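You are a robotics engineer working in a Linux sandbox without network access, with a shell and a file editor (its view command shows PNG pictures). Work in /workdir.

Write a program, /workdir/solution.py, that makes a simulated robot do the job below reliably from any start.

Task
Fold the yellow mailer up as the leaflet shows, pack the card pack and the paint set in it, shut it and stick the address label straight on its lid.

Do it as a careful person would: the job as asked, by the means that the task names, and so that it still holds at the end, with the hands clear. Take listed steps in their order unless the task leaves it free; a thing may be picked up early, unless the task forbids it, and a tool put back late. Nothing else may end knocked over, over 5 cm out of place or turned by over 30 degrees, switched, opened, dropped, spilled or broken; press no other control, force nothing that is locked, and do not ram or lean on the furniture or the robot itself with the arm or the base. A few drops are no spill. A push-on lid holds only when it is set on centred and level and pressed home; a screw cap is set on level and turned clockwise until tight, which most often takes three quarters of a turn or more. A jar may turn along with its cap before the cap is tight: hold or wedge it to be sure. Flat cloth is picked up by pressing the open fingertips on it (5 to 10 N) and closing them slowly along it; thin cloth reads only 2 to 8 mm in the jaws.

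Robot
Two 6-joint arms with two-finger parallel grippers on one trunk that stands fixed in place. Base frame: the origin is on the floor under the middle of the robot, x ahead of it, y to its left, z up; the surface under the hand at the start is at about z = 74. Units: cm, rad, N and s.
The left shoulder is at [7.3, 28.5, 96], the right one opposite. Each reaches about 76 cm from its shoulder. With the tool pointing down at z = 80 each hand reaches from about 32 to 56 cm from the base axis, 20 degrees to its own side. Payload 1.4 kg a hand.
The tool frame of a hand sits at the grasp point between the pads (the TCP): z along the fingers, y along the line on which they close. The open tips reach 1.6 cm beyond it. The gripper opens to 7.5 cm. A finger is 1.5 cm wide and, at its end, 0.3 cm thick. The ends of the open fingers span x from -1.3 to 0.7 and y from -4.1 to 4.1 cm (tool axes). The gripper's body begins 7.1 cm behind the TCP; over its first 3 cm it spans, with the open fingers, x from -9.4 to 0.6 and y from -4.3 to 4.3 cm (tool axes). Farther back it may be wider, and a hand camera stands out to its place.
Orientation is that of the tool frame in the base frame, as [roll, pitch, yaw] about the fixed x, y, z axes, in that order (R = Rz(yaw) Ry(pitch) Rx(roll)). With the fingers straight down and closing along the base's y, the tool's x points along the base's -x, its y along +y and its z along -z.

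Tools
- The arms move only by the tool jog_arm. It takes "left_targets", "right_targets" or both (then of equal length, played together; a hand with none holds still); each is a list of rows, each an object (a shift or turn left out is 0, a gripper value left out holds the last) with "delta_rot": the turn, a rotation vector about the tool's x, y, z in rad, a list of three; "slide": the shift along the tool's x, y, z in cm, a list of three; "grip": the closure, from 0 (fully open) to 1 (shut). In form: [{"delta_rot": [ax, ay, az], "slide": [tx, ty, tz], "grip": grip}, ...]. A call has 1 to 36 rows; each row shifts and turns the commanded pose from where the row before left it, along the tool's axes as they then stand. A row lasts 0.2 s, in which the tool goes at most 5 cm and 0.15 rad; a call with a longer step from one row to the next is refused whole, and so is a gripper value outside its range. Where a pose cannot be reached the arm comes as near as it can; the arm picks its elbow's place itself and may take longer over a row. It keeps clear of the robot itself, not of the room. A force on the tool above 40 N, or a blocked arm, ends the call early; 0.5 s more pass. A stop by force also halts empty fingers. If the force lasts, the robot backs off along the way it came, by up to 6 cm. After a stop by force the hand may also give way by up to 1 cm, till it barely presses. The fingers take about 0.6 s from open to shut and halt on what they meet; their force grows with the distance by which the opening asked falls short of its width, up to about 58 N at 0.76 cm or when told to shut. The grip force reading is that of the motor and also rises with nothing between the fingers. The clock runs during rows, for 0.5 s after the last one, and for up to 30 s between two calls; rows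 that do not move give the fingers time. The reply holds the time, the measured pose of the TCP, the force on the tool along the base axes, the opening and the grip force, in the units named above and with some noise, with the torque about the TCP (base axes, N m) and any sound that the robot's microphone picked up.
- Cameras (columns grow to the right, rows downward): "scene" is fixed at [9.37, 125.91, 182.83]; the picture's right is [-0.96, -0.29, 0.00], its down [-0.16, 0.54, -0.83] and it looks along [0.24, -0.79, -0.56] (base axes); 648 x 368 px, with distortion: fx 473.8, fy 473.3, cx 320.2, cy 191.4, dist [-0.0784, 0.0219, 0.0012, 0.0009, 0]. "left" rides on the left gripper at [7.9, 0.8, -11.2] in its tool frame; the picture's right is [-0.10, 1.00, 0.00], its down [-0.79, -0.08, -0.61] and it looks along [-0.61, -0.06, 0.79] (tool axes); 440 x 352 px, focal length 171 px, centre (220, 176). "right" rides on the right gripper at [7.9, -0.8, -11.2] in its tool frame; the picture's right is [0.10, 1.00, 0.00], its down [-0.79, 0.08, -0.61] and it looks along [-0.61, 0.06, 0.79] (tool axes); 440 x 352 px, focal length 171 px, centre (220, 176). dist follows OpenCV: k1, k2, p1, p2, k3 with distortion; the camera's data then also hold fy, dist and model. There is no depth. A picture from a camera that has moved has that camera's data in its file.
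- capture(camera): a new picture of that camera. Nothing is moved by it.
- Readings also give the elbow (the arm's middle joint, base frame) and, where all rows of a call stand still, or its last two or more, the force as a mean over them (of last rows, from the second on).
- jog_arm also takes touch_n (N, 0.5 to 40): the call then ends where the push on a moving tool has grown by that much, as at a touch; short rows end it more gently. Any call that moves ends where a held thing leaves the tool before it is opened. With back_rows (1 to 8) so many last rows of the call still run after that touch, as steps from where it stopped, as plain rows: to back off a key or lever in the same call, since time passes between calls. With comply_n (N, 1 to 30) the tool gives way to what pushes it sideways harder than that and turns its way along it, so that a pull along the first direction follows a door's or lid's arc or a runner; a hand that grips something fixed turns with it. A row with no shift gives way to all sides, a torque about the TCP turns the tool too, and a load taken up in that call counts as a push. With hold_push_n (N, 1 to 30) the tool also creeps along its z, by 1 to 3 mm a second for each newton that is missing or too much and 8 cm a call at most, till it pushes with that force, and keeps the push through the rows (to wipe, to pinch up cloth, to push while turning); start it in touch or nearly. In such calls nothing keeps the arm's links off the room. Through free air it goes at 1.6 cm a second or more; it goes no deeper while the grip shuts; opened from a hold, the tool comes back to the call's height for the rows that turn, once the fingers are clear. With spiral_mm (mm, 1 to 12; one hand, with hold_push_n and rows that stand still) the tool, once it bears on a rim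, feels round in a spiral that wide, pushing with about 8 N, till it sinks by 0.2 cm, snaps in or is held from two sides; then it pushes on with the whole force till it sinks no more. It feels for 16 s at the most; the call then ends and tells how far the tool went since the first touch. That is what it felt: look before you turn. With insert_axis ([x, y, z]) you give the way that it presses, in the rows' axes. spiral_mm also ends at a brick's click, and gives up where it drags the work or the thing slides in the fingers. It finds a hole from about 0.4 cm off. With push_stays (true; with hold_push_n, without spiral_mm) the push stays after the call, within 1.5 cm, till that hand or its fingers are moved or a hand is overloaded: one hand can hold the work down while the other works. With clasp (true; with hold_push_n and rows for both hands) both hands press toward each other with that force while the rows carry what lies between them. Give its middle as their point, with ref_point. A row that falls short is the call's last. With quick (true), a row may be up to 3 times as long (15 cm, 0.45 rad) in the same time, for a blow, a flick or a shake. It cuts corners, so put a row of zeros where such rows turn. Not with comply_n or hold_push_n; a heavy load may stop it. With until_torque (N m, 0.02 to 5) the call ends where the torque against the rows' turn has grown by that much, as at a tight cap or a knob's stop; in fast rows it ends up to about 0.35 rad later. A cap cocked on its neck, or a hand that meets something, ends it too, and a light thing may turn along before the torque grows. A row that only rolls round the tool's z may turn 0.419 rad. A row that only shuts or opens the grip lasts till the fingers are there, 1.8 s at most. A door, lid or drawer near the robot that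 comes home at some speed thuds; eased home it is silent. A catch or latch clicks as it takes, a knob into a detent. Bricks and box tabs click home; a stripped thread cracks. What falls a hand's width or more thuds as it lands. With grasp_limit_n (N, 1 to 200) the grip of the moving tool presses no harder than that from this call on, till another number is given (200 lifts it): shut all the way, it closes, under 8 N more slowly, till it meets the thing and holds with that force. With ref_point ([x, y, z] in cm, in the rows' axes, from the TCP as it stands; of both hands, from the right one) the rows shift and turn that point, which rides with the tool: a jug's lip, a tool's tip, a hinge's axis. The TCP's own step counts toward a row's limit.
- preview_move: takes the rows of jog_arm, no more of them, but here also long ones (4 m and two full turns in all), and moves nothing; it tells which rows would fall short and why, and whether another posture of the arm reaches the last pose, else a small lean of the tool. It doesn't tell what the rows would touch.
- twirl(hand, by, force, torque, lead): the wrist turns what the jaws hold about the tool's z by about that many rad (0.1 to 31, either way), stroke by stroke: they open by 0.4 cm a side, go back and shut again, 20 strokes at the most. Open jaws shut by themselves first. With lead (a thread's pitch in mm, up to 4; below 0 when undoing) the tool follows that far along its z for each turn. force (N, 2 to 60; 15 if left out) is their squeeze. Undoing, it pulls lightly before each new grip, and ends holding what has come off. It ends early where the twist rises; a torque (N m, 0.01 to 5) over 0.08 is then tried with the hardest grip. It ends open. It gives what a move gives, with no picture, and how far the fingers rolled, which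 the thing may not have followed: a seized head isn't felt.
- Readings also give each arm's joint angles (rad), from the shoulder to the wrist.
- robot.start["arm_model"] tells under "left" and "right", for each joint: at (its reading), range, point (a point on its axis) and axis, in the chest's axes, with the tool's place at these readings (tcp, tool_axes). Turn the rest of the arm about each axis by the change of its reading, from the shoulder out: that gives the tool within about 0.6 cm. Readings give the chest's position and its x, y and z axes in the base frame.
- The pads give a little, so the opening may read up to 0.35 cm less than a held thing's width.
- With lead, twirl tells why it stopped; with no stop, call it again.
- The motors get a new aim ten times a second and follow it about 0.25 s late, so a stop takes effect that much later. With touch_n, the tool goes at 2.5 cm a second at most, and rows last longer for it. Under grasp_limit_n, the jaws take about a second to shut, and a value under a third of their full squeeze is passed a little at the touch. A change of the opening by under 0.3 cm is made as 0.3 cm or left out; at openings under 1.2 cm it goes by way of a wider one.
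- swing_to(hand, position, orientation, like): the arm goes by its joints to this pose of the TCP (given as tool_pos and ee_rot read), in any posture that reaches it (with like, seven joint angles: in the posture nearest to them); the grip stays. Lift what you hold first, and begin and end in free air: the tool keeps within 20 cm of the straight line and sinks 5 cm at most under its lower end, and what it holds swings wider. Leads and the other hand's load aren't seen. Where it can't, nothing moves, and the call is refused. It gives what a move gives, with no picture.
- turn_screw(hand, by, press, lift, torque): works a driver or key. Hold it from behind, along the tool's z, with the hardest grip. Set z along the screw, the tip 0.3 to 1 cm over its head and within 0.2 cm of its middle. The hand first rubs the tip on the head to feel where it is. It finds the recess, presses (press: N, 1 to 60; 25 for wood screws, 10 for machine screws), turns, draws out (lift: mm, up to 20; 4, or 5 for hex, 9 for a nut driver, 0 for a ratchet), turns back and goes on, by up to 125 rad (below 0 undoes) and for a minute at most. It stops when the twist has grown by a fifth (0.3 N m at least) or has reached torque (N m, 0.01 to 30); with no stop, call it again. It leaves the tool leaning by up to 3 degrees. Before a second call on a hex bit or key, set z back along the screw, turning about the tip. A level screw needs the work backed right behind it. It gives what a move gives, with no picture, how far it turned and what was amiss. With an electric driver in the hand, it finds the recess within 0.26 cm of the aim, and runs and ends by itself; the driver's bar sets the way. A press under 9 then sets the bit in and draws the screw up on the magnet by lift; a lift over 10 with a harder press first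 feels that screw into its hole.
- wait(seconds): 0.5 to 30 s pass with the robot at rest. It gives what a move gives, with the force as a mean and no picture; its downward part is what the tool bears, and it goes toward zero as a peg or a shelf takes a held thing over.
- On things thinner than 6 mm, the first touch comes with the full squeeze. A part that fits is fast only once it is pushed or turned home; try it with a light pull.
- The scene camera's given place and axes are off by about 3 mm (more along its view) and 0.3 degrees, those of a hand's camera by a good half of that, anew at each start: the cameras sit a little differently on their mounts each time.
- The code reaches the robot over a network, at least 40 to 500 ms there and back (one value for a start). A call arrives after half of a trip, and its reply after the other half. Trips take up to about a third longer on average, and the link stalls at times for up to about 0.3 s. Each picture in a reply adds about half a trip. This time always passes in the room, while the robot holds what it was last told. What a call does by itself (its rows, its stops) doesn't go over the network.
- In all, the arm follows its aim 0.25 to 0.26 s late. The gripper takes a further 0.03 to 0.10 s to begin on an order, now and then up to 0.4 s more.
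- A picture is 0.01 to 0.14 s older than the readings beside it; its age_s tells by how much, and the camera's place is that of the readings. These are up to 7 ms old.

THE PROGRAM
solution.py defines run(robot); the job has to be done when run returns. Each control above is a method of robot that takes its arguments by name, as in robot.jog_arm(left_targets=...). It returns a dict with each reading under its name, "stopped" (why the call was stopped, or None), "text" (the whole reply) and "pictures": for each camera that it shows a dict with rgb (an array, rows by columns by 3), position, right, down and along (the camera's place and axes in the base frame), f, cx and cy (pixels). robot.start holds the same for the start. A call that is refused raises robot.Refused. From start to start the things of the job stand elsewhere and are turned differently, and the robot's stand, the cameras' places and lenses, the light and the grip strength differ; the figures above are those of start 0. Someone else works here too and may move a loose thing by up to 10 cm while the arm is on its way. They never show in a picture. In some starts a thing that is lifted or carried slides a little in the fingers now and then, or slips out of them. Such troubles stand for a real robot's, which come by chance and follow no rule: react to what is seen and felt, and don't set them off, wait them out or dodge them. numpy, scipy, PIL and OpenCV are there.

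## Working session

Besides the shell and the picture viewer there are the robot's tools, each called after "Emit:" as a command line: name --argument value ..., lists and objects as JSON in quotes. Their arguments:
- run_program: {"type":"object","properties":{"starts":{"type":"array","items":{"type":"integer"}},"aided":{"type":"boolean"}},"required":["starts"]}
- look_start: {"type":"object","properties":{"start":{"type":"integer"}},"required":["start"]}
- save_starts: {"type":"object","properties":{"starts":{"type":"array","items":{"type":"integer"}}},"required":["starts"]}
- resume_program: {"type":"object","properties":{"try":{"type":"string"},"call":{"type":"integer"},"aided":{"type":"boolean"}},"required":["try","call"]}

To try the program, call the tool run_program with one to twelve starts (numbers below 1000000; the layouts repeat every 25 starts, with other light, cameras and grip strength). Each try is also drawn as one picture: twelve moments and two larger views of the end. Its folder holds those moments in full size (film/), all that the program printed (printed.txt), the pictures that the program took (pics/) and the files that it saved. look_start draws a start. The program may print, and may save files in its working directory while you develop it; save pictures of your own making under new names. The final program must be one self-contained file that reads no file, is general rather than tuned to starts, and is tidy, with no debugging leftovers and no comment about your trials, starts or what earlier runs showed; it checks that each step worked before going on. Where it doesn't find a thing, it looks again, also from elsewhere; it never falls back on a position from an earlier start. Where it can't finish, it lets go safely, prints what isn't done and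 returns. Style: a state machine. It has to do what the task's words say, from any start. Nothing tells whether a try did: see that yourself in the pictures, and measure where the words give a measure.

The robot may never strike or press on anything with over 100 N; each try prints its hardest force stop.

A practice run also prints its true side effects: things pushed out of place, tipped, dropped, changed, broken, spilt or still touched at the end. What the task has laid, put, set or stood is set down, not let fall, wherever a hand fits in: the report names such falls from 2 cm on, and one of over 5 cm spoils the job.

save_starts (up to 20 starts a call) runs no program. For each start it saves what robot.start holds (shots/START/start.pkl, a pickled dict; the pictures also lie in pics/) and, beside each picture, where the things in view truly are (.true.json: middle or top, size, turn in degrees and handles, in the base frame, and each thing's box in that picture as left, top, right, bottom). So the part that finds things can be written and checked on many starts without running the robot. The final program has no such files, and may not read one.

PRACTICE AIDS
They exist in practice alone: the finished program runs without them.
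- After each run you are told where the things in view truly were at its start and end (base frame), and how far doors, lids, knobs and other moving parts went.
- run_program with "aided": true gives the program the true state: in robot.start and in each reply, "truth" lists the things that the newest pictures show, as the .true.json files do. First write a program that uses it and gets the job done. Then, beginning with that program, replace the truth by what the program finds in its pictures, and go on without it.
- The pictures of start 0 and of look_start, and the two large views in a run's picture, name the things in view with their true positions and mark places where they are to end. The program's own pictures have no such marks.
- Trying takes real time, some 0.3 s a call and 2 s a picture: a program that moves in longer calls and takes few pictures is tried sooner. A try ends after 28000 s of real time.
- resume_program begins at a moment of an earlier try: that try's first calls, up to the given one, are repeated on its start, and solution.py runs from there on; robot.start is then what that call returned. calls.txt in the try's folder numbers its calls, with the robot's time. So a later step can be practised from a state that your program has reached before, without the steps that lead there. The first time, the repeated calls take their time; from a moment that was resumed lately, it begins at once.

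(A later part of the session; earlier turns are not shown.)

Emit:
run_program --starts '[80,84,85,87,88,89,90,91,92,93,94,95]' --aided true

```text
start 80: the program ran to its end; ended at 1201 s after 799 calls; force stops 0; side effects: none; picture: runs/076_start80/film.png
truly, at the start (base frame, cm): yellow mailer middle [43.7, -10.3, 74.1], turned -114.0 degrees; card pack middle [47.5, -42.8, 76.0], turned -72.0 degrees; yellow mailer inside top [44.1, -10.4, 74.3], turned -114.0 degrees; paint set middle [57.3, -40.4, 76.0], turned -79.0 degrees; address label middle [48.3, 19.3, 81.5], turned -87.0 degrees; yellow mailer left front ear middle [40.4, 3.9, 74.1], turned to -0.0 degrees (shut 90.0, open 0.0); yellow mailer front wall middle [35.6, -6.6, 74.1], turned to 0.0 degrees (shut 90.0, open 0.0); yellow mailer left outer wall middle [48.8, 1.0, 74.1], turned to -0.0 degrees (shut 90.0, open 0.0); yellow mailer right front ear middle [30.9, -17.3, 74.1], turned to -0.0 degrees (shut 90.0, open 0.0); yellow mailer left wall top middle [50.2, 4.1, 74.1], turned to 0.0 degrees (shut 90.0, open 0.0); yellow mailer left inner wall middle [51.5, 7.2, 74.1], turned to 0.0 degrees (shut 90.0, open 0.0); label feeder middle [52.1, 19.5, 77.7], turned -87.0 degrees; yellow mailer right outer wall middle [38.6, -21.6, 74.1], turned to -0.0 degrees (shut 90.0, open 0.0); yellow mailer left back ear middle [56.5, -3.3, 74.1], turned to 0.0 degrees (shut 90.0, open 0.0); yellow mailer back wall middle [51.9, -13.9, 74.1], turned to -0.0 degrees (shut 90.0, open 0.0); yellow mailer right wall top middle [37.2, -24.7, 74.1], turned to 0.0 degrees (shut 90.0, open 0.0)
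truly, at the end (base frame, cm): address label middle [42.0, -3.6, 80.2], turned -101.0 degrees; yellow mailer right wall top middle [40.2, -12.9, 80.3], turned to 86.1 degrees (shut 90.0, open 0.0); folded painting t-shirt middle [47.0, 41.5, 77.1], turned -89.0 degrees; yellow mailer right outer wall middle [40.1, -13.2, 77.2], turned to 89.6 degrees (shut 90.0, open 0.0); yellow mailer right inner wall middle [40.3, -12.5, 77.3], turned to 93.2 degrees (shut 90.0, open 0.0); folded painting t-shirt middle [48.0, 41.9, 75.0], turned -91.0 degrees; label feeder middle [52.1, 19.5, 77.7], turned -87.0 degrees; yellow mailer left wall top middle [43.8, 4.8, 80.3], turned to 90.4 degrees (shut 90.0, open 0.0); small goods board middle [52.4, -41.6, 74.5], turned -76.0 degrees; yellow mailer lid middle [42.1, -4.1, 80.0], turned to 91.2 degrees (shut 90.0, open 0.0); yellow mailer left outer wall middle [43.9, 5.1, 77.2], turned to 89.5 degrees (shut 90.0, open 0.0); yellow mailer left inner wall middle [43.8, 4.4, 77.2], turned to 88.9 degrees (shut 90.0, open 0.0); yellow mailer front wall middle [36.2, -2.9, 77.2], turned to 89.3 degrees (shut 90.0, open 0.0)
truly, parts that move: yellow mailer left front ear turns from 90 (shut) to 0 (open) degrees: -0 at the start, -16.9 to 158.8 on the way, 89.5 at the end; yellow mailer front wall turns from 90 (shut) to 0 (open) degrees: 0 at the start, 0 to 142.6 on the way, 89.3 at the end; yellow mailer left outer wall turns from 90 (shut) to 0 (open) degrees: -0 at the start, -0.1 to 101.4 on the way, 89.5 at the end; yellow mailer right front ear turns from 90 (shut) to 0 (open) degrees: -0 at the start, -16.9 to 172 on the way, 89.5 at the end; yellow mailer left wall top turns from 90 (shut) to 0 (open) degrees: 0 at the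 start, -2.5 to 92.6 on the way, 90.4 at the end; yellow mailer left inner wall turns from 90 (shut) to 0 (open) degrees: 0 at the start, -4 to 132.8 on the way, 88.9 at the end; yellow mailer right outer wall turns from 90 (shut) to 0 (open) degrees: -0 at the start, -0.1 to 90.5 on the way, 89.6 at the end; yellow mailer left back ear turns from 90 (shut) to 0 (open) degrees: 0 at the start, 0 to 164 on the way, 89.5 at the end
END None

start 84: the program ran to its end; ended at 1409 s after 830 calls; force stops 0; side effects: none; picture: runs/076_start84/film.png
truly, at the start (base frame, cm): yellow mailer middle [40.5, -1.9, 74.1], turned -127.0 degrees; card pack middle [33.0, -32.0, 76.0], turned -96.0 degrees; yellow mailer inside top [40.8, -2.1, 74.3], turned -127.0 degrees; paint set middle [42.8, -33.8, 76.0], turned -103.0 degrees; address label middle [45.7, 30.0, 81.5], turned -73.0 degrees; yellow mailer front wall middle [33.4, 3.5, 74.1], turned to 0.0 degrees (shut 90.0, open 0.0); yellow mailer left front ear middle [40.5, 12.7, 74.1], turned to -0.0 degrees (shut 90.0, open 0.0); yellow mailer right inner wall middle [29.0, -17.1, 74.1], turned to 0.0 degrees (shut 90.0, open 0.0); yellow mailer right wall top middle [31.0, -14.5, 74.1], turned to 0.0 degrees (shut 90.0, open 0.0); yellow mailer right outer wall middle [33.0, -11.8, 74.1], turned to -0.0 degrees (shut 90.0, open 0.0); yellow mailer right front ear middle [26.5, -5.8, 74.1], turned to -0.0 degrees (shut 90.0, open 0.0); yellow mailer left outer wall middle [48.0, 8.0, 74.1], turned to -0.0 degrees (shut 90.0, open 0.0); yellow mailer left wall top middle [50.1, 10.7, 74.1], turned to 0.0 degrees (shut 90.0, open 0.0); yellow mailer right back ear middle [40.5, -16.5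, 74.1], turned to 0.0 degrees (shut 90.0, open 0.0); yellow mailer left inner wall middle [52.1, 13.3, 74.1], turned to 0.0 degrees (shut 90.0, open 0.0); small goods board middle [37.9, -32.9, 74.5], turned -100.0 degrees
truly, at the end (base frame, cm): address label middle [42.6, 4.3, 80.2], turned -87.0 degrees; small goods board middle [37.9, -32.9, 74.5], turned -100.0 degrees; label feeder middle [49.3, 31.1, 77.7], turned -74.0 degrees; yellow mailer left wall top middle [42.3, 12.5, 80.3], turned to 88.6 degrees (shut 90.0, open 0.0); yellow mailer left outer wall middle [42.3, 12.8, 77.2], turned to 89.5 degrees (shut 90.0, open 0.0); yellow mailer left inner wall middle [42.4, 12.1, 77.3], turned to 90.8 degrees (shut 90.0, open 0.0); folded painting t-shirt middle [42.0, 51.5, 77.1], turned -89.0 degrees; yellow mailer right wall top middle [42.9, -5.5, 80.3], turned to 86.9 degrees (shut 90.0, open 0.0); folded painting t-shirt middle [43.0, 51.9, 75.0], turned -91.0 degrees; yellow mailer right outer wall middle [42.9, -5.9, 77.2], turned to 89.6 degrees (shut 90.0, open 0.0); yellow mailer right inner wall middle [42.9, -5.2, 77.3], turned to 92.4 degrees (shut 90.0, open 0.0); yellow mailer front wall middle [36.7, 3.3, 77.2], turned to 89.3 degrees (shut 90.0, open 0.0); yellow mailer lid middle [42.7, 3.5, 80.0], turned to 91.2 degrees (shut 90.0, open 0.0); blue ringed brush middle [62.0, -46.2, 76.1], turned -90.0 degrees; red ringed brush middle [62.0, -49.3, 76.1], turned -90.0 degrees; yellow ringed brush middle [62.0, -52.4, 76.1], turned -90.0 degrees
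truly, parts that move: yellow mailer front wall turns from 90 (shut) to 0 (open) degrees: 0 at the start, 0 to 150.1 on the way, 89.3 at the end; yellow mailer left front ear turns from 90 (shut) to 0 (open) degrees: -0 at the start, -39.8 to 167.2 on the way, 89.5 at the end; yellow mailer right inner wall turns from 90 (shut) to 0 (open) degrees: 0 at the start, -0.1 to 140.6 on the way, 92.4 at the end; yellow mailer right wall top turns from 90 (shut) to 0 (open) degrees: 0 at the start, -2.8 to 89.2 on the way, 86.9 at the end; yellow mailer right outer wall turns from 90 (shut) to 0 (open) degrees: -0 at the start, -0.4 to 90.6 on the way, 89.6 at the end; yellow mailer right front ear turns from 90 (shut) to 0 (open) degrees: -0 at the start, -39.8 to 165.9 on the way, 89.5 at the end; yellow mailer left outer wall turns from 90 (shut) to 0 (open) degrees: -0 at the start, -0.2 to 99.8 on the way, 89.5 at the end; yellow mailer left wall top turns from 90 (shut) to 0 (open) degrees: 0 at the start, -1.9 to 92 on the way, 88.6 at the end
END None

start 85: the program ran to its end; ended at 1409 s after 812 calls; force stops 0; side effects: none; picture: runs/076_start85/film.png
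truly, at the start (base frame, cm): yellow mailer middle [41.2, -6.3, 74.1], turned -79.0 degrees; card pack middle [31.2, -38.0, 76.0], turned -168.0 degrees; yellow mailer inside top [41.6, -6.2, 74.3], turned -79.0 degrees; paint set middle [32.5, -47.9, 76.0], turned -175.0 degrees; address label middle [43.5, 23.0, 81.5], turned -94.0 degrees; yellow mailer left front ear middle [30.3, 3.4, 74.1], turned to -0.0 degrees (shut 90.0, open 0.0); yellow mailer left outer wall middle [38.8, 5.9, 74.1], turned to -0.0 degrees (shut 90.0, open 0.0); yellow mailer left wall top middle [38.2, 9.2, 74.1], turned to 0.0 degrees (shut 90.0, open 0.0); small goods board middle [31.8, -42.9, 74.5], turned -172.0 degrees; yellow mailer right front ear middle [34.8, -19.4, 74.1], turned to -0.0 degrees (shut 90.0, open 0.0); yellow mailer front wall middle [32.5, -8.0, 74.1], turned to 0.0 degrees (shut 90.0, open 0.0); yellow mailer left inner wall middle [37.5, 12.5, 74.1], turned to 0.0 degrees (shut 90.0, open 0.0); yellow mailer right inner wall middle [44.9, -25.0, 74.1], turned to 0.0 degrees (shut 90.0, open 0.0); yellow mailer right wall top middle [44.3, -21.8, 74.1], turned to 0.0 degrees (shut 90.0, open 0.0); yellow mailer right outer wall middle [43.6, -18.4, 74.1], turned to -0.0 degrees (shut 90.0, open 0.0); yellow mailer left back ear middle [47.6, 6.8, 74.1], turned to 0.0 degrees (shut 90.0, open 0.0)
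truly, at the end (base frame, cm): yellow mailer middle [40.6, -1.9, 74.1], turned -103.0 degrees; card pack middle [40.8, -5.4, 75.2], turned 170.0 degrees; yellow mailer inside top [41.0, -2.0, 74.3], turned -103.0 degrees; paint set middle [41.3, 1.6, 75.2], turned 167.0 degrees; address label middle [43.5, 23.0, 81.5], turned -94.0 degrees; yellow mailer right wall top middle [38.6, -10.7, 80.3], turned to 80.2 degrees (shut 90.0, open 0.0); yellow mailer right lid wing middle [42.6, -11.0, 86.2], turned to 83.7 degrees (shut 90.0, open 0.0); yellow mailer left lid wing middle [46.3, 5.0, 86.2], turned to 96.0 degrees (shut 90.0, open 0.0); yellow mailer right front ear middle [35.3, -9.9, 77.1], turned to 89.5 degrees (shut 90.0, open 0.0); yellow mailer right inner wall middle [38.7, -10.3, 77.4], turned to 99.0 degrees (shut 90.0, open 0.0); yellow mailer right outer wall middle [38.5, -11.0, 77.2], turned to 89.6 degrees (shut 90.0, open 0.0); yellow mailer front wall middle [34.8, -0.5, 77.2], turned to 89.0 degrees (shut 90.0, open 0.0); yellow mailer tuck flap middle [47.0, -3.3, 94.4], turned to -0.0 degrees (shut 90.0, open 0.0); yellow mailer lid middle [46.7, -3.3, 86.0], turned to -1.4 degrees (shut 90.0, open 0.0); yellow mailer left wall top middle [42.6, 6.9, 80.3], turned to 85.3 degrees (shut 90.0, open 0.0); yellow mailer back wall middle [46.4, -3.2, 77.2], turned to 89.2 degrees (shut 90.0, open 0.0)
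truly, parts that move: yellow mailer left front ear turns from 90 (shut) to 0 (open) degrees: -0 at the start, -27.9 to 166.6 on the way, 89.5 at the end; yellow mailer left outer wall turns from 90 (shut) to 0 (open) degrees: -0 at the start, -1.1 to 94.9 on the way, 89.5 at the end; yellow mailer left wall top turns from 90 (shut) to 0 (open) degrees: 0 at the start, -4.4 to 88.6 on the way, 85.3 at the end; yellow mailer right front ear turns from 90 (shut) to 0 (open) degrees: -0 at the start, -27.9 to 172 on the way, 89.5 at the end; yellow mailer front wall turns from 90 (shut) to 0 (open) degrees: 0 at the start, 0 to 147.1 on the way, 89 at the end; yellow mailer left inner wall turns from 90 (shut) to 0 (open) degrees: 0 at the start, -3.1 to 142 on the way, 93.6 at the end; yellow mailer right inner wall turns from 90 (shut) to 0 (open) degrees: 0 at the start, 0 to 137.7 on the way, 99 at the end; yellow mailer right wall top turns from 90 (shut) to 0 (open) degrees: 0 at the start, -2.1 to 91 on the way, 80.2 at the end
END stopped

start 87: the program ran to its end; ended at 1433 s after 722 calls; force stops 0; side effects: none; picture: runs/076_start87/film.png
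truly, at the start (base frame, cm): yellow mailer middle [39.2, -0.8, 74.1], turned 43.0 degrees; card pack middle [31.4, -26.7, 76.0], turned -84.0 degrees; yellow mailer inside top [38.9, -0.6, 74.3], turned 43.0 degrees; paint set middle [41.4, -26.5, 76.0], turned -91.0 degrees; address label middle [36.7, 33.0, 81.5], turned -76.0 degrees; yellow mailer left front ear middle [36.8, -15.2, 74.1], turned to -0.0 degrees (shut 90.0, open 0.0); yellow mailer back wall middle [33.0, 5.7, 74.1], turned to -0.0 degrees (shut 90.0, open 0.0); yellow mailer lid middle [27.0, 12.1, 74.1], turned to -0.0 degrees (shut 90.0, open 0.0); small goods board middle [36.4, -26.6, 74.5], turned -88.0 degrees; yellow mailer left outer wall middle [30.2, -9.3, 74.1], turned to -0.0 degrees (shut 90.0, open 0.0); yellow mailer left wall top middle [27.7, -11.7, 74.1], turned to 0.0 degrees (shut 90.0, open 0.0); yellow mailer right back ear middle [41.6, 13.5, 74.1], turned to 0.0 degrees (shut 90.0, open 0.0); yellow mailer left inner wall middle [25.3, -13.9, 74.1], turned to 0.0 degrees (shut 90.0, open 0.0); yellow mailer right lid wing middle [34.6, 19.3, 74.1], turned to 0.0 degrees (shut 90.0, open 0.0); yellow mailer left back ear middle [24.7, -2.4, 74.1], turned to 0.0 degrees (shut 90.0, open 0.0); yellow mailer front wall middle [45.3, -7.4, 74.1], turned to 0.0 degrees (shut 90.0, open 0.0)
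truly, at the end (base frame, cm): address label middle [36.7, 33.0, 81.5], turned -76.0 degrees; yellow mailer lid middle [43.4, 4.6, 80.0], turned to 91.1 degrees (shut 90.0, open 0.0); yellow mailer right wall top middle [43.5, -4.4, 80.3], turned to 85.6 degrees (shut 90.0, open 0.0); yellow mailer back wall middle [49.2, 4.7, 77.2], turned to 91.2 degrees (shut 90.0, open 0.0); yellow mailer right lid wing middle [43.5, -3.6, 77.8], turned to 90.3 degrees (shut 90.0, open 0.0); yellow mailer tuck flap middle [37.7, 4.5, 77.1], turned to 88.5 degrees (shut 90.0, open 0.0); yellow mailer right inner wall middle [43.5, -4.0, 77.3], turned to 93.7 degrees (shut 90.0, open 0.0); yellow mailer front wall middle [37.4, 4.5, 77.2], turned to 89.2 degrees (shut 90.0, open 0.0); yellow mailer right outer wall middle [43.5, -4.8, 77.2], turned to 89.6 degrees (shut 90.0, open 0.0); yellow mailer left wall top middle [43.3, 13.6, 80.3], turned to 90.3 degrees (shut 90.0, open 0.0); yellow mailer left inner wall middle [43.3, 13.2, 77.2], turned to 89.0 degrees (shut 90.0, open 0.0); yellow mailer left outer wall middle [43.2, 13.9, 77.2], turned to 89.6 degrees (shut 90.0, open 0.0); label feeder middle [40.4, 34.0, 77.7], turned -76.0 degrees; small goods board middle [36.4, -26.6, 74.5], turned -88.0 degrees; folded painting t-shirt middle [42.0, 56.5, 77.1], turned -89.0 degrees; folded painting t-shirt middle [43.0, 56.9, 75.0], turned -91.0 degrees
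truly, parts that move: yellow mailer left front ear turns from 90 (shut) to 0 (open) degrees: -0 at the start, -33.2 to 164.5 on the way, 89.5 at the end; yellow mailer back wall turns from 90 (shut) to 0 (open) degrees: -0 at the start, -0.4 to 92.3 on the way, 91.2 at the end; yellow mailer lid turns from 90 (shut) to 0 (open) degrees: -0 at the start, -7.5 to 91.1 on the way, 91.1 at the end; yellow mailer left outer wall turns from 90 (shut) to 0 (open) degrees: -0 at the start, -0.1 to 103.3 on the way, 89.6 at the end; yellow mailer left wall top turns from 90 (shut) to 0 (open) degrees: 0 at the start, -4.3 to 93.4 on the way, 90.3 at the end; yellow mailer right back ear turns from 90 (shut) to 0 (open) degrees: 0 at the start, 0 to 172 on the way, 89.5 at the end; yellow mailer left inner wall turns from 90 (shut) to 0 (open) degrees: 0 at the start, 0 to 133.5 on the way, 89 at the end; yellow mailer right lid wing turns from 90 (shut) to 0 (open) degrees: 0 at the start, 0 to 166.8 on the way, 90.3 at the end
END stopped

start 88: the program ran to its end; ended at 1410 s after 743 calls; force stops 1, the hardest at 40 N; side effects: none; picture: runs/076_start88/film.png
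truly, at the start (base frame, cm): yellow mailer middle [36.6, -8.9, 74.1], turned -57.0 degrees; card pack middle [29.7, -43.2, 76.0], turned -83.0 degrees; yellow mailer inside top [37.0, -8.7, 74.3], turned -57.0 degrees; paint set middle [39.7, -42.7, 76.0], turned -90.0 degrees; address label middle [36.3, 25.4, 81.5], turned -110.0 degrees; folded painting t-shirt middle [37.0, 46.5, 77.1], turned -89.0 degrees; label feeder middle [39.8, 24.2, 77.7], turned -110.0 degrees; yellow mailer right front ear middle [35.7, -23.5, 74.1], turned to -0.0 degrees (shut 90.0, open 0.0); small goods board middle [34.7, -42.9, 74.5], turned -87.0 degrees; yellow mailer front wall middle [29.2, -13.9, 74.1], turned to 0.0 degrees (shut 90.0, open 0.0); yellow mailer right outer wall middle [43.5, -19.3, 74.1], turned to -0.0 degrees (shut 90.0, open 0.0); yellow mailer right wall top middle [45.3, -22.1, 74.1], turned to 0.0 degrees (shut 90.0, open 0.0); yellow mailer right inner wall middle [47.2, -24.9, 74.1], turned to 0.0 degrees (shut 90.0, open 0.0); yellow mailer left front ear middle [22.9, -4.1, 74.1], turned to -0.0 degrees (shut 90.0, open 0.0); yellow mailer right back ear middle [50.4, -13.8, 74.1], turned to 0.0 degrees (shut 90.0, open 0.0); yellow mailer left inner wall middle [26.1, 7.0, 74.1], turned to 0.0 degrees (shut 90.0, open 0.0)
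truly, at the end (base frame, cm): yellow mailer middle [39.1, -0.1, 74.1], turned -99.0 degrees; card pack middle [38.9, -3.3, 75.2], turned -8.0 degrees; yellow mailer inside top [39.5, -0.2, 74.3], turned -99.0 degrees; paint set middle [40.2, 3.1, 75.2], turned -10.0 degrees; address label middle [36.3, 25.4, 81.5], turned -110.0 degrees; yellow mailer right wall top middle [37.6, -9.0, 80.3], turned to 87.2 degrees (shut 90.0, open 0.0); yellow mailer right lid wing middle [41.5, -9.0, 86.1], turned to 85.4 degrees (shut 90.0, open 0.0); yellow mailer front wall middle [33.2, 0.8, 77.2], turned to 90.0 degrees (shut 90.0, open 0.0); yellow mailer right inner wall middle [37.7, -8.6, 77.3], turned to 92.2 degrees (shut 90.0, open 0.0); yellow mailer right outer wall middle [37.6, -9.4, 77.2], turned to 89.5 degrees (shut 90.0, open 0.0); yellow mailer lid middle [45.0, -1.1, 86.0], turned to -0.5 degrees (shut 90.0, open 0.0); yellow mailer tuck flap middle [45.1, -1.1, 94.4], turned to -0.8 degrees (shut 90.0, open 0.0); yellow mailer back wall middle [44.9, -1.0, 77.2], turned to 89.7 degrees (shut 90.0, open 0.0); yellow mailer left wall top middle [40.5, 8.8, 80.3], turned to 90.0 degrees (shut 90.0, open 0.0); yellow mailer left front ear middle [37.2, 9.3, 77.1], turned to 89.5 degrees (shut 90.0, open 0.0); yellow mailer left inner wall middle [40.4, 8.4, 77.3], turned to 89.3 degrees (shut 90.0, open 0.0)
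truly, parts that move: yellow mailer right front ear turns from 90 (shut) to 0 (open) degrees: -0 at the start, -18.6 to 168.6 on the way, 89.5 at the end; yellow mailer front wall turns from 90 (shut) to 0 (open) degrees: 0 at the start, 0 to 143.3 on the way, 90 at the end; yellow mailer right outer wall turns from 90 (shut) to 0 (open) degrees: -0 at the start, -0.1 to 90.6 on the way, 89.5 at the end; yellow mailer right wall top turns from 90 (shut) to 0 (open) degrees: 0 at the start, -2.2 to 90 on the way, 87.2 at the end; yellow mailer right inner wall turns from 90 (shut) to 0 (open) degrees: 0 at the start, -0.1 to 139.4 on the way, 92.2 at the end; yellow mailer left front ear turns from 90 (shut) to 0 (open) degrees: -0 at the start, -18.6 to 159.9 on the way, 89.5 at the end; yellow mailer right back ear turns from 90 (shut) to 0 (open) degrees: 0 at the start, 0 to 171.8 on the way, 89.5 at the end; yellow mailer left inner wall turns from 90 (shut) to 0 (open) degrees: 0 at the start, -5.1 to 137.3 on the way, 89.3 at the end
END stopped

start 89: the program ran to its end; ended at 1402 s after 939 calls; force stops 0; side effects: none; picture: runs/076_start89/film.png
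truly, at the start (base frame, cm): yellow mailer middle [48.9, -10.4, 74.1], turned -113.0 degrees; card pack middle [41.9, -46.3, 76.0], turned -76.0 degrees; yellow mailer inside top [49.2, -10.5, 74.3], turned -113.0 degrees; paint set middle [51.8, -44.4, 76.0], turned -83.0 degrees; address label middle [50.5, 19.4, 81.5], turned -70.0 degrees; yellow mailer right inner wall middle [41.4, -27.9, 74.1], turned to 0.0 degrees (shut 90.0, open 0.0); yellow mailer right wall top middle [42.7, -24.9, 74.1], turned to 0.0 degrees (shut 90.0, open 0.0); yellow mailer front wall middle [40.6, -6.9, 74.1], turned to 0.0 degrees (shut 90.0, open 0.0); yellow mailer right front ear middle [36.2, -17.6, 74.1], turned to -0.0 degrees (shut 90.0, open 0.0); yellow mailer right outer wall middle [44.0, -21.8, 74.1], turned to -0.0 degrees (shut 90.0, open 0.0); yellow mailer left front ear middle [45.3, 3.8, 74.1], turned to -0.0 degrees (shut 90.0, open 0.0); small goods board middle [46.9, -45.3, 74.5], turned -80.0 degrees; yellow mailer right back ear middle [52.4, -24.5, 74.1], turned to 0.0 degrees (shut 90.0, open 0.0); yellow mailer left outer wall middle [53.7, 1.1, 74.1], turned to -0.0 degrees (shut 90.0, open 0.0); yellow mailer left wall top middle [55.0, 4.2, 74.1], turned to 0.0 degrees (shut 90.0, open 0.0); yellow mailer left inner wall middle [56.3, 7.2, 74.1], turned to 0.0 degrees (shut 90.0, open 0.0)
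truly, at the end (base frame, cm): address label middle [43.2, -4.5, 80.2], turned -103.0 degrees; yellow mailer front wall middle [37.5, -3.4, 77.2], turned to 89.2 degrees (shut 90.0, open 0.0); yellow mailer tuck flap middle [37.8, -3.4, 77.1], turned to 88.5 degrees (shut 90.0, open 0.0); yellow mailer lid middle [43.3, -4.8, 80.0], turned to 91.1 degrees (shut 90.0, open 0.0); yellow mailer left wall top middle [45.4, 4.0, 80.2], turned to 91.1 degrees (shut 90.0, open 0.0); yellow mailer right wall top middle [41.1, -13.5, 80.3], turned to 84.0 degrees (shut 90.0, open 0.0); yellow mailer back wall middle [48.9, -6.2, 77.2], turned to 91.2 degrees (shut 90.0, open 0.0); yellow mailer left lid wing middle [45.2, 3.2, 77.8], turned to 89.0 degrees (shut 90.0, open 0.0); yellow mailer left inner wall middle [45.3, 3.6, 77.2], turned to 88.3 degrees (shut 90.0, open 0.0); yellow mailer left outer wall middle [45.5, 4.3, 77.2], turned to 89.6 degrees (shut 90.0, open 0.0); yellow mailer right inner wall middle [41.2, -13.2, 77.3], turned to 95.3 degrees (shut 90.0, open 0.0); yellow mailer right outer wall middle [41.0, -13.9, 77.2], turned to 89.6 degrees (shut 90.0, open 0.0); label feeder middle [54.1, 20.8, 77.7], turned -70.0 degrees; small goods board middle [46.9, -45.3, 74.5], turned -80.0 degrees
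truly, parts that move: yellow mailer right inner wall turns from 90 (shut) to 0 (open) degrees: 0 at the start, 0 to 139.6 on the way, 95.3 at the end; yellow mailer right wall top turns from 90 (shut) to 0 (open) degrees: 0 at the start, -2.1 to 89.2 on the way, 84 at the end; yellow mailer front wall turns from 90 (shut) to 0 (open) degrees: 0 at the start, 0 to 144 on the way, 89.2 at the end; yellow mailer right front ear turns from 90 (shut) to 0 (open) degrees: -0 at the start, -20.4 to 171.3 on the way, 89.5 at the end; yellow mailer right outer wall turns from 90 (shut) to 0 (open) degrees: -0 at the start, -0.2 to 90.6 on the way, 89.6 at the end; yellow mailer left front ear turns from 90 (shut) to 0 (open) degrees: -0 at the start, -20.4 to 159.8 on the way, 89.5 at the end; yellow mailer right back ear turns from 90 (shut) to 0 (open) degrees: 0 at the start, 0 to 164.8 on the way, 89.5 at the end; yellow mailer left outer wall turns from 90 (shut) to 0 (open) degrees: -0 at the start, -0.2 to 99.8 on the way, 89.6 at the end
END stopped

start 90: the program ran to its end; ended at 741 s after 494 calls; force stops 0; side effects: parcel right side is still touched; parcel right inner is still touched; picture: runs/076_start90/film.png
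truly, at the start (base frame, cm): yellow mailer middle [34.0, -2.0, 74.1], turned -80.0 degrees; card pack middle [29.1, -30.9, 76.0], turned -131.0 degrees; yellow mailer inside top [34.3, -1.9, 74.3], turned -80.0 degrees; paint set middle [36.2, -38.0, 76.0], turned -138.0 degrees; address label middle [27.8, 33.2, 81.5], turned -65.0 degrees; yellow mailer left front ear middle [23.2, 7.8, 74.1], turned to -0.0 degrees (shut 90.0, open 0.0); yellow mailer left outer wall middle [31.7, 10.2, 74.1], turned to -0.0 degrees (shut 90.0, open 0.0); yellow mailer front wall middle [25.2, -3.6, 74.1], turned to 0.0 degrees (shut 90.0, open 0.0); small goods board middle [32.7, -34.4, 74.5], turned -135.0 degrees; yellow mailer right inner wall middle [37.4, -20.8, 74.1], turned to 0.0 degrees (shut 90.0, open 0.0); yellow mailer left wall top middle [31.1, 13.5, 74.1], turned to 0.0 degrees (shut 90.0, open 0.0); yellow mailer right wall top middle [36.8, -17.5, 74.1], turned to 0.0 degrees (shut 90.0, open 0.0); yellow mailer right front ear middle [27.4, -15.0, 74.1], turned to -0.0 degrees (shut 90.0, open 0.0); yellow mailer right outer wall middle [36.2, -14.2, 74.1], turned to -0.0 degrees (shut 90.0, open 0.0); yellow mailer left inner wall middle [30.5, 16.8, 74.1], turned to 0.0 degrees (shut 90.0, open 0.0); yellow mailer left back ear middle [40.5, 11.0, 74.1], turned to 0.0 degrees (shut 90.0, open 0.0)
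truly, at the end (base frame, cm): yellow mailer middle [23.6, -24.7, 92.6], turned -52.0 degrees; card pack middle [29.1, -30.9, 76.0], turned -131.0 degrees; yellow mailer inside top [23.9, -24.5, 92.5], turned -52.0 degrees; paint set middle [36.2, -38.0, 76.0], turned -138.0 degrees; address label middle [27.8, 33.2, 81.5], turned -65.0 degrees; yellow mailer right inner wall middle [30.3, -30.9, 94.7], turned to 120.0 degrees (shut 90.0, open 0.0); yellow mailer right outer wall middle [30.5, -31.4, 94.3], turned to 90.4 degrees (shut 90.0, open 0.0); yellow mailer right wall top middle [31.6, -30.5, 97.2], turned to 59.6 degrees (shut 90.0, open 0.0); yellow mailer right front ear middle [27.9, -33.2, 96.1], turned to 89.9 degrees (shut 90.0, open 0.0); yellow mailer back wall middle [29.1, -20.4, 92.4], turned to 81.9 degrees (shut 90.0, open 0.0); yellow mailer right lid wing middle [40.0, -26.0, 98.5], turned to -1.2 degrees (shut 90.0, open 0.0); yellow mailer front wall middle [20.6, -27.7, 98.0], turned to 84.1 degrees (shut 90.0, open 0.0); yellow mailer lid middle [33.6, -17.9, 99.5], turned to -0.8 degrees (shut 90.0, open 0.0); label feeder middle [31.2, 34.8, 77.7], turned -65.0 degrees; yellow mailer left back ear middle [21.5, -14.0, 94.7], turned to 68.9 degrees (shut 90.0, open 0.0); yellow mailer tuck flap middle [37.9, -15.4, 106.3], turned to -0.0 degrees (shut 90.0, open 0.0)
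truly, parts that move: yellow mailer left front ear turns from 90 (shut) to 0 (open) degrees: -0 at the start, -27.9 to -0 on the way, -10.6 at the end; yellow mailer left outer wall turns from 90 (shut) to 0 (open) degrees: -0 at the start, -0.2 to 2.2 on the way, 0.8 at the end; yellow mailer front wall turns from 90 (shut) to 0 (open) degrees: 0 at the start, 0 to 147.2 on the way, 84.1 at the end; yellow mailer right inner wall turns from 90 (shut) to 0 (open) degrees: 0 at the start, -4 to 137.6 on the way, 120 at the end; yellow mailer left wall top turns from 90 (shut) to 0 (open) degrees: 0 at the start, -0.7 to 11.1 on the way, 0.1 at the end; yellow mailer right wall top turns from 90 (shut) to 0 (open) degrees: 0 at the start, -2.4 to 77.6 on the way, 59.6 at the end; yellow mailer right front ear turns from 90 (shut) to 0 (open) degrees: -0 at the start, -27.9 to 161 on the way, 89.9 at the end; yellow mailer right outer wall turns from 90 (shut) to 0 (open) degrees: -0 at the start, -0.2 to 101.7 on the way, 90.4 at the end
END make room to fold the first side

start 91: the program ran to its end; ended at 1296 s after 845 calls; force stops 0; side effects: none; picture: runs/076_start91/film.png
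truly, at the start (base frame, cm): yellow mailer middle [45.8, -15.0, 74.1], turned -119.0 degrees; card pack middle [30.3, -47.0, 76.0], turned -89.0 degrees; yellow mailer inside top [46.1, -15.2, 74.3], turned -119.0 degrees; paint set middle [40.3, -47.6, 76.0], turned -96.0 degrees; address label middle [40.2, 22.8, 81.5], turned -117.0 degrees; yellow mailer front wall middle [38.0, -10.7, 74.1], turned to 0.0 degrees (shut 90.0, open 0.0); small goods board middle [35.3, -47.3, 74.5], turned -93.0 degrees; yellow mailer left front ear middle [43.7, -0.6, 74.1], turned to -0.0 degrees (shut 90.0, open 0.0); yellow mailer right inner wall middle [36.5, -31.7, 74.1], turned to 0.0 degrees (shut 90.0, open 0.0); yellow mailer right front ear middle [32.4, -20.9, 74.1], turned to -0.0 degrees (shut 90.0, open 0.0); yellow mailer right wall top middle [38.1, -28.8, 74.1], turned to 0.0 degrees (shut 90.0, open 0.0); yellow mailer right outer wall middle [39.7, -25.8, 74.1], turned to -0.0 degrees (shut 90.0, open 0.0); yellow mailer right back ear middle [47.8, -29.4, 74.1], turned to 0.0 degrees (shut 90.0, open 0.0); yellow mailer left outer wall middle [51.8, -4.2, 74.1], turned to -0.0 degrees (shut 90.0, open 0.0); label feeder middle [43.6, 21.1, 77.7], turned -117.0 degrees; yellow mailer left wall top middle [53.4, -1.2, 74.1], turned to 0.0 degrees (shut 90.0, open 0.0)
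truly, at the end (base frame, cm): address label middle [43.8, -3.7, 80.2], turned -99.0 degrees; label feeder middle [43.6, 21.1, 77.7], turned -117.0 degrees; folded painting t-shirt middle [42.0, 41.5, 77.1], turned -89.0 degrees; yellow mailer right wall top middle [41.4, -12.6, 80.3], turned to 79.0 degrees (shut 90.0, open 0.0); folded painting t-shirt middle [43.0, 41.9, 75.0], turned -91.0 degrees; yellow mailer right outer wall middle [41.4, -13.0, 77.2], turned to 89.6 degrees (shut 90.0, open 0.0); yellow mailer right inner wall middle [41.5, -12.3, 77.4], turned to 100.2 degrees (shut 90.0, open 0.0); small goods board middle [35.3, -47.3, 74.5], turned -93.0 degrees; yellow mailer left wall top middle [44.3, 5.2, 80.2], turned to 90.8 degrees (shut 90.0, open 0.0); yellow mailer lid middle [42.9, -3.7, 80.0], turned to 91.1 degrees (shut 90.0, open 0.0); yellow mailer front wall middle [37.0, -2.8, 77.2], turned to 89.2 degrees (shut 90.0, open 0.0); yellow mailer left outer wall middle [44.4, 5.5, 77.2], turned to 89.6 degrees (shut 90.0, open 0.0); yellow mailer left inner wall middle [44.3, 4.8, 77.2], turned to 88.5 degrees (shut 90.0, open 0.0); yellow mailer back wall middle [48.6, -4.7, 77.2], turned to 91.2 degrees (shut 90.0, open 0.0)
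truly, parts that move: yellow mailer front wall turns from 90 (shut) to 0 (open) degrees: 0 at the start, 0 to 145.4 on the way, 89.2 at the end; yellow mailer left front ear turns from 90 (shut) to 0 (open) degrees: -0 at the start, -24.4 to 160 on the way, 89.5 at the end; yellow mailer right inner wall turns from 90 (shut) to 0 (open) degrees: 0 at the start, 0 to 138.1 on the way, 100.2 at the end; yellow mailer right front ear turns from 90 (shut) to 0 (open) degrees: -0 at the start, -24.4 to 169.9 on the way, 89.5 at the end; yellow mailer right wall top turns from 90 (shut) to 0 (open) degrees: 0 at the start, -2.2 to 89.1 on the way, 79 at the end; yellow mailer right outer wall turns from 90 (shut) to 0 (open) degrees: -0 at the start, -0.2 to 90.6 on the way, 89.6 at the end; yellow mailer right back ear turns from 90 (shut) to 0 (open) degrees: 0 at the start, 0 to 171.6 on the way, 89.5 at the end; yellow mailer left outer wall turns from 90 (shut) to 0 (open) degrees: -0 at the start, -0.1 to 99.1 on the way, 89.6 at the end
END None

start 92: the program ran to its end; ended at 1423 s after 873 calls; force stops 0; side effects: none; picture: runs/076_start92/film.png
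truly, at the start (base frame, cm): yellow mailer middle [39.6, 10.6, 74.1], turned -81.0 degrees; card pack middle [58.6, -23.1, 76.0], turned 96.0 degrees; yellow mailer inside top [40.0, 10.7, 74.3], turned -81.0 degrees; paint set middle [48.7, -23.3, 76.0], turned 89.0 degrees; address label middle [41.3, 42.8, 81.5], turned -98.0 degrees; yellow mailer left front ear middle [29.1, 20.8, 74.1], turned to -0.0 degrees (shut 90.0, open 0.0); yellow mailer left outer wall middle [37.8, 22.9, 74.1], turned to -0.0 degrees (shut 90.0, open 0.0); yellow mailer left wall top middle [37.2, 26.2, 74.1], turned to 0.0 degrees (shut 90.0, open 0.0); yellow mailer left inner wall middle [36.7, 29.5, 74.1], turned to 0.0 degrees (shut 90.0, open 0.0); yellow mailer front wall middle [30.8, 9.3, 74.1], turned to 0.0 degrees (shut 90.0, open 0.0); yellow mailer left back ear middle [46.6, 23.4, 74.1], turned to 0.0 degrees (shut 90.0, open 0.0); yellow mailer back wall middle [48.5, 12.0, 74.1], turned to -0.0 degrees (shut 90.0, open 0.0); label feeder middle [45.1, 42.3, 77.7], turned -98.0 degrees; yellow mailer left lid wing middle [55.7, 23.6, 74.1], turned to 0.0 degrees (shut 90.0, open 0.0); yellow mailer right front ear middle [32.6, -2.2, 74.1], turned to -0.0 degrees (shut 90.0, open 0.0); yellow mailer right outer wall middle [41.5, -1.6, 74.1], turned to -0.0 degrees (shut 90.0, open 0.0)
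truly, at the end (base frame, cm): address label middle [42.3, 2.6, 80.2], turned -98.0 degrees; yellow mailer front wall middle [36.5, 3.4, 77.2], turned to 89.2 degrees (shut 90.0, open 0.0); yellow mailer lid middle [42.4, 2.6, 80.0], turned to 91.1 degrees (shut 90.0, open 0.0); yellow mailer tuck flap middle [36.8, 3.4, 77.1], turned to 88.5 degrees (shut 90.0, open 0.0); yellow mailer right wall top middle [41.0, -6.3, 80.3], turned to 89.9 degrees (shut 90.0, open 0.0); yellow mailer back wall middle [48.1, 1.8, 77.2], turned to 91.2 degrees (shut 90.0, open 0.0); yellow mailer right lid wing middle [41.2, -5.5, 77.8], turned to 90.1 degrees (shut 90.0, open 0.0); yellow mailer left wall top middle [43.6, 11.5, 80.3], turned to 80.7 degrees (shut 90.0, open 0.0); yellow mailer right inner wall middle [41.1, -6.0, 77.3], turned to 89.4 degrees (shut 90.0, open 0.0); yellow mailer right outer wall middle [41.0, -6.7, 77.2], turned to 89.5 degrees (shut 90.0, open 0.0); yellow mailer left inner wall middle [43.6, 11.1, 77.4], turned to 98.5 degrees (shut 90.0, open 0.0); small goods board middle [53.6, -23.2, 74.5], turned 92.0 degrees; mailer leaflet middle [79.8, 18.9, 87.3], turned -83.0 degrees; label feeder middle [45.1, 42.3, 77.7], turned -98.0 degrees; blue ringed brush middle [62.0, -36.2, 76.1], turned -90.0 degrees; red ringed brush middle [62.0, -39.3, 76.1], turned -90.0 degrees
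truly, parts that move: yellow mailer left front ear turns from 90 (shut) to 0 (open) degrees: -0 at the start, -27.9 to 170 on the way, 89.5 at the end; yellow mailer left outer wall turns from 90 (shut) to 0 (open) degrees: -0 at the start, -0.2 to 90.6 on the way, 89.6 at the end; yellow mailer left wall top turns from 90 (shut) to 0 (open) degrees: 0 at the start, -2.2 to 88.9 on the way, 80.7 at the end; yellow mailer left inner wall turns from 90 (shut) to 0 (open) degrees: 0 at the start, 0 to 137.6 on the way, 98.5 at the end; yellow mailer front wall turns from 90 (shut) to 0 (open) degrees: 0 at the start, 0 to 147.1 on the way, 89.2 at the end; yellow mailer left back ear turns from 90 (shut) to 0 (open) degrees: 0 at the start, 0 to 166.7 on the way, 89.5 at the end; yellow mailer back wall turns from 90 (shut) to 0 (open) degrees: -0 at the start, -0.9 to 92.4 on the way, 91.2 at the end; yellow mailer left lid wing turns from 90 (shut) to 0 (open) degrees: 0 at the start, 0 to 164.9 on the way, 90.8 at the end
END stopped

start 93: the program ran to its end; ended at 1205 s after 751 calls; force stops 0; side effects: none; picture: runs/076_start93/film.png
truly, at the start (base frame, cm): yellow mailer middle [34.6, -13.4, 74.2], turned -104.0 degrees; card pack middle [29.4, -50.9, 76.0], turned 8.0 degrees; yellow mailer inside top [35.0, -13.5, 74.3], turned -104.0 degrees; paint set middle [28.7, -41.0, 76.1], turned 1.0 degrees; address label middle [41.2, 22.6, 81.5], turned -87.0 degrees; yellow mailer left front ear middle [28.9, 0.0, 74.2], turned to -0.0 degrees (shut 90.0, open 0.0); yellow mailer right inner wall middle [30.0, -32.0, 74.1], turned to -0.0 degrees (shut 90.0, open 0.0); small goods board middle [29.0, -45.9, 74.6], turned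 4.0 degrees; yellow mailer front wall middle [26.0, -11.3, 74.2], turned to -0.0 degrees (shut 90.0, open 0.0); yellow mailer right wall top middle [30.8, -28.8, 74.2], turned to -0.0 degrees (shut 90.0, open 0.0); yellow mailer left outer wall middle [37.6, -1.4, 74.2], turned to -0.0 degrees (shut 90.0, open 0.0); yellow mailer left wall top middle [38.4, 1.9, 74.2], turned to -0.0 degrees (shut 90.0, open 0.0); yellow mailer right back ear middle [40.4, -26.8, 74.1], turned to 0.0 degrees (shut 90.0, open 0.0); yellow mailer right outer wall middle [31.6, -25.5, 74.2], turned to 0.0 degrees (shut 90.0, open 0.0); yellow mailer left inner wall middle [39.2, 5.1, 74.2], turned to -0.0 degrees (shut 90.0, open 0.0); yellow mailer right lid wing middle [49.4, -27.9, 74.1], turned to 0.0 degrees (shut 90.0, open 0.0)
truly, at the end (base frame, cm): address label middle [42.6, -0.1, 80.2], turned -97.0 degrees; folded painting t-shirt middle [37.0, 41.5, 77.1], turned -89.0 degrees; folded painting t-shirt middle [38.0, 41.9, 75.0], turned -91.0 degrees; label feeder middle [45.0, 22.7, 77.7], turned -87.0 degrees; yellow mailer right wall top middle [41.5, -9.5, 80.3], turned to 85.6 degrees (shut 90.0, open 0.0); small goods board middle [29.7, -46.2, 74.5], turned 0.0 degrees; yellow mailer right outer wall middle [41.5, -9.8, 77.2], turned to 89.6 degrees (shut 90.0, open 0.0); yellow mailer right inner wall middle [41.5, -9.1, 77.3], turned to 93.7 degrees (shut 90.0, open 0.0); yellow mailer left wall top middle [43.8, 8.4, 80.2], turned to 91.4 degrees (shut 90.0, open 0.0); yellow mailer left outer wall middle [43.8, 8.8, 77.2], turned to 89.6 degrees (shut 90.0, open 0.0); yellow mailer left inner wall middle [43.7, 8.1, 77.2], turned to 87.9 degrees (shut 90.0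, open 0.0); yellow mailer lid middle [42.7, -0.5, 80.0], turned to 91.2 degrees (shut 90.0, open 0.0); yellow mailer front wall middle [36.7, 0.2, 77.2], turned to 89.3 degrees (shut 90.0, open 0.0); blue ringed brush middle [57.0, -56.2, 76.1], turned -90.0 degrees; red ringed brush middle [57.0, -59.3, 76.1], turned -90.0 degrees
truly, parts that move: yellow mailer left front ear turns from 90 (shut) to 0 (open) degrees: -0 at the start, -23.7 to 160.9 on the way, 89.5 at the end; yellow mailer right inner wall turns from 90 (shut) to 0 (open) degrees: -0 at the start, -0 to 139.5 on the way, 93.7 at the end; yellow mailer front wall turns from 90 (shut) to 0 (open) degrees: -0 at the start, -0 to 145.2 on the way, 89.3 at the end; yellow mailer right wall top turns from 90 (shut) to 0 (open) degrees: -0 at the start, -2.1 to 88.5 on the way, 85.6 at the end; yellow mailer left outer wall turns from 90 (shut) to 0 (open) degrees: -0 at the start, -0.3 to 102 on the way, 89.6 at the end; yellow mailer left wall top turns from 90 (shut) to 0 (open) degrees: -0 at the start, -2.1 to 94.2 on the way, 91.4 at the end; yellow mailer right back ear turns from 90 (shut) to 0 (open) degrees: 0 at the start, 0 to 171.6 on the way, 89.5 at the end; yellow mailer right outer wall turns from 90 (shut) to 0 (open) degrees: 0 at the start, -0.2 to 90.6 on the way, 89.6 at the end
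END None

start 94: the program ran to its end; ended at 1422 s after 869 calls; force stops 0; side effects: none; picture: runs/076_start94/film.png
truly, at the start (base frame, cm): yellow mailer middle [33.5, 1.6, 74.1], turned -88.0 degrees; card pack middle [37.7, -39.7, 76.0], turned 29.0 degrees; yellow mailer inside top [33.9, 1.7, 74.3], turned -88.0 degrees; paint set middle [33.5, -30.6, 76.0], turned 22.0 degrees; address label middle [34.5, 36.2, 81.5], turned -107.0 degrees; yellow mailer left front ear middle [24.2, 12.9, 74.1], turned to -0.0 degrees (shut 90.0, open 0.0); yellow mailer right inner wall middle [34.2, -17.5, 74.1], turned to 0.0 degrees (shut 90.0, open 0.0); yellow mailer front wall middle [24.6, 1.3, 74.1], turned to 0.0 degrees (shut 90.0, open 0.0); yellow mailer left outer wall middle [33.0, 14.0, 74.1], turned to -0.0 degrees (shut 90.0, open 0.0); yellow mailer right wall top middle [34.1, -14.1, 74.1], turned to 0.0 degrees (shut 90.0, open 0.0); yellow mailer left wall top middle [32.9, 17.4, 74.1], turned to 0.0 degrees (shut 90.0, open 0.0); small goods board middle [35.6, -35.2, 74.5], turned 25.0 degrees; yellow mailer right outer wall middle [34.0, -10.7, 74.1], turned to -0.0 degrees (shut 90.0, open 0.0); yellow mailer left inner wall middle [32.8, 20.7, 74.1], turned to 0.0 degrees (shut 90.0, open 0.0); yellow mailer right front ear middle [25.1, -10.3, 74.1], turned to -0.0 degrees (shut 90.0, open 0.0); yellow mailer left back ear middle [41.9, 13.6, 74.1], turned to 0.0 degrees (shut 90.0, open 0.0)
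truly, at the end (base frame, cm): address label middle [34.5, 36.2, 81.5], turned -107.0 degrees; label feeder middle [38.2, 35.1, 77.7], turned -107.0 degrees; small goods board middle [35.6, -35.2, 74.5], turned 25.0 degrees; yellow mailer left wall top middle [43.4, 11.3, 80.3], turned to 83.5 degrees (shut 90.0, open 0.0); yellow mailer left outer wall middle [43.5, 11.7, 77.2], turned to 89.6 degrees (shut 90.0, open 0.0); yellow mailer left inner wall middle [43.4, 10.9, 77.3], turned to 95.8 degrees (shut 90.0, open 0.0); yellow mailer right wall top middle [41.5, -6.6, 80.3], turned to 87.3 degrees (shut 90.0, open 0.0); yellow mailer right outer wall middle [41.5, -6.9, 77.2], turned to 89.6 degrees (shut 90.0, open 0.0); yellow mailer right inner wall middle [41.5, -6.2, 77.3], turned to 92.1 degrees (shut 90.0, open 0.0); folded painting t-shirt middle [37.0, 56.5, 77.1], turned -89.0 degrees; yellow mailer front wall middle [36.6, 3.0, 77.2], turned to 89.1 degrees (shut 90.0, open 0.0); yellow mailer lid middle [42.5, 2.4, 80.0], turned to 91.1 degrees (shut 90.0, open 0.0); blue ringed brush middle [57.0, -41.2, 76.1], turned -90.0 degrees; folded painting t-shirt middle [38.0, 56.9, 75.0], turned -91.0 degrees; red ringed brush middle [57.0, -44.3, 76.1], turned -90.0 degrees; yellow ringed brush middle [57.0, -47.4, 76.1], turned -90.0 degrees
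truly, parts that move: yellow mailer left front ear turns from 90 (shut) to 0 (open) degrees: -0 at the start, -26 to 167.2 on the way, 89.5 at the end; yellow mailer right inner wall turns from 90 (shut) to 0 (open) degrees: 0 at the start, -6.2 to 136 on the way, 92.1 at the end; yellow mailer front wall turns from 90 (shut) to 0 (open) degrees: 0 at the start, 0 to 145.9 on the way, 89.1 at the end; yellow mailer left outer wall turns from 90 (shut) to 0 (open) degrees: -0 at the start, -0.2 to 90.6 on the way, 89.6 at the end; yellow mailer right wall top turns from 90 (shut) to 0 (open) degrees: 0 at the start, -2.2 to 91 on the way, 87.3 at the end; yellow mailer left wall top turns from 90 (shut) to 0 (open) degrees: 0 at the start, -2.2 to 89.5 on the way, 83.5 at the end; yellow mailer right outer wall turns from 90 (shut) to 0 (open) degrees: -0 at the start, -0.2 to 103.1 on the way, 89.6 at the end; yellow mailer left inner wall turns from 90 (shut) to 0 (open) degrees: 0 at the start, -0.5 to 139.2 on the way, 95.8 at the end
END stopped

start 95: the program ran to its end; ended at 1438 s after 804 calls; force stops 0; side effects: none; picture: runs/076_start95/film.png
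truly, at the start (base frame, cm): yellow mailer middle [43.2, -6.2, 74.1], turned -119.0 degrees; card pack middle [43.0, -46.8, 76.0], turned 16.0 degrees; yellow mailer inside top [43.5, -6.4, 74.3], turned -119.0 degrees; paint set middle [41.0, -37.0, 76.0], turned 9.0 degrees; address label middle [41.3, 24.4, 81.5], turned -100.0 degrees; yellow mailer right inner wall middle [34.0, -23.0, 74.1], turned to 0.0 degrees (shut 90.0, open 0.0); yellow mailer right wall top middle [35.6, -20.1, 74.1], turned to 0.0 degrees (shut 90.0, open 0.0); yellow mailer right outer wall middle [37.2, -17.1, 74.1], turned to -0.0 degrees (shut 90.0, open 0.0); yellow mailer front wall middle [35.3, -2.0, 74.1], turned to 0.0 degrees (shut 90.0, open 0.0); yellow mailer right front ear middle [29.9, -12.2, 74.1], turned to -0.0 degrees (shut 90.0, open 0.0); yellow mailer right back ear middle [45.4, -20.6, 74.1], turned to 0.0 degrees (shut 90.0, open 0.0); yellow mailer left front ear middle [41.0, 8.2, 74.1], turned to -0.0 degrees (shut 90.0, open 0.0); small goods board middle [42.0, -41.9, 74.5], turned 12.0 degrees; yellow mailer right lid wing middle [53.8, -23.9, 74.1], turned to 0.0 degrees (shut 90.0, open 0.0); yellow mailer left outer wall middle [49.1, 4.7, 74.1], turned to -0.0 degrees (shut 90.0, open 0.0); yellow mailer back wall middle [51.0, -10.5, 74.1], turned to -0.0 degrees (shut 90.0, open 0.0)
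truly, at the end (base frame, cm): yellow mailer middle [41.4, -0.3, 74.1], turned -101.0 degrees; address label middle [41.7, 0.2, 80.3], turned -100.0 degrees; yellow mailer front wall middle [35.6, 0.9, 77.2], turned to 89.2 degrees (shut 90.0, open 0.0); yellow mailer tuck flap middle [35.9, 0.8, 77.1], turned to 88.5 degrees (shut 90.0, open 0.0); yellow mailer lid middle [41.4, -0.3, 80.0], turned to 91.1 degrees (shut 90.0, open 0.0); yellow mailer right wall top middle [39.7, -9.1, 80.3], turned to 79.3 degrees (shut 90.0, open 0.0); yellow mailer back wall middle [47.1, -1.4, 77.2], turned to 91.2 degrees (shut 90.0, open 0.0); yellow mailer left wall top middle [43.1, 8.6, 80.3], turned to 90.1 degrees (shut 90.0, open 0.0); yellow mailer left lid wing middle [43.0, 7.7, 77.8], turned to 92.9 degrees (shut 90.0, open 0.0); yellow mailer right lid wing middle [39.8, -8.3, 77.8], turned to 89.0 degrees (shut 90.0, open 0.0); yellow mailer left inner wall middle [43.0, 8.2, 77.2], turned to 89.3 degrees (shut 90.0, open 0.0); yellow mailer right inner wall middle [39.8, -8.7, 77.4], turned to 99.9 degrees (shut 90.0, open 0.0); yellow mailer left outer wall middle [43.2, 8.9, 77.2], turned to 89.6 degrees (shut 90.0, open 0.0); label feeder middle [45.0, 23.8, 77.7], turned -100.0 degrees; small goods board middle [42.0, -41.9, 74.5], turned 12.0 degrees; mailer leaflet middle [85.2, -15.7, 87.3], turned -105.0 degrees
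truly, parts that move: yellow mailer right inner wall turns from 90 (shut) to 0 (open) degrees: 0 at the start, 0 to 139.4 on the way, 99.9 at the end; yellow mailer right wall top turns from 90 (shut) to 0 (open) degrees: 0 at the start, -3.5 to 89.5 on the way, 79.3 at the end; yellow mailer right outer wall turns from 90 (shut) to 0 (open) degrees: -0 at the start, -0.1 to 90.6 on the way, 89.6 at the end; yellow mailer front wall turns from 90 (shut) to 0 (open) degrees: 0 at the start, 0 to 144 on the way, 89.2 at the end; yellow mailer right front ear turns from 90 (shut) to 0 (open) degrees: -0 at the start, -20.5 to 172 on the way, 89.5 at the end; yellow mailer right back ear turns from 90 (shut) to 0 (open) degrees: 0 at the start, 0 to 172 on the way, 89.5 at the end; yellow mailer left front ear turns from 90 (shut) to 0 (open) degrees: -0 at the start, -20.5 to 163.6 on the way, 89.5 at the end; yellow mailer right lid wing turns from 90 (shut) to 0 (open) degrees: 0 at the start, 0 to 165.4 on the way, 89 at the end
END stopped
```

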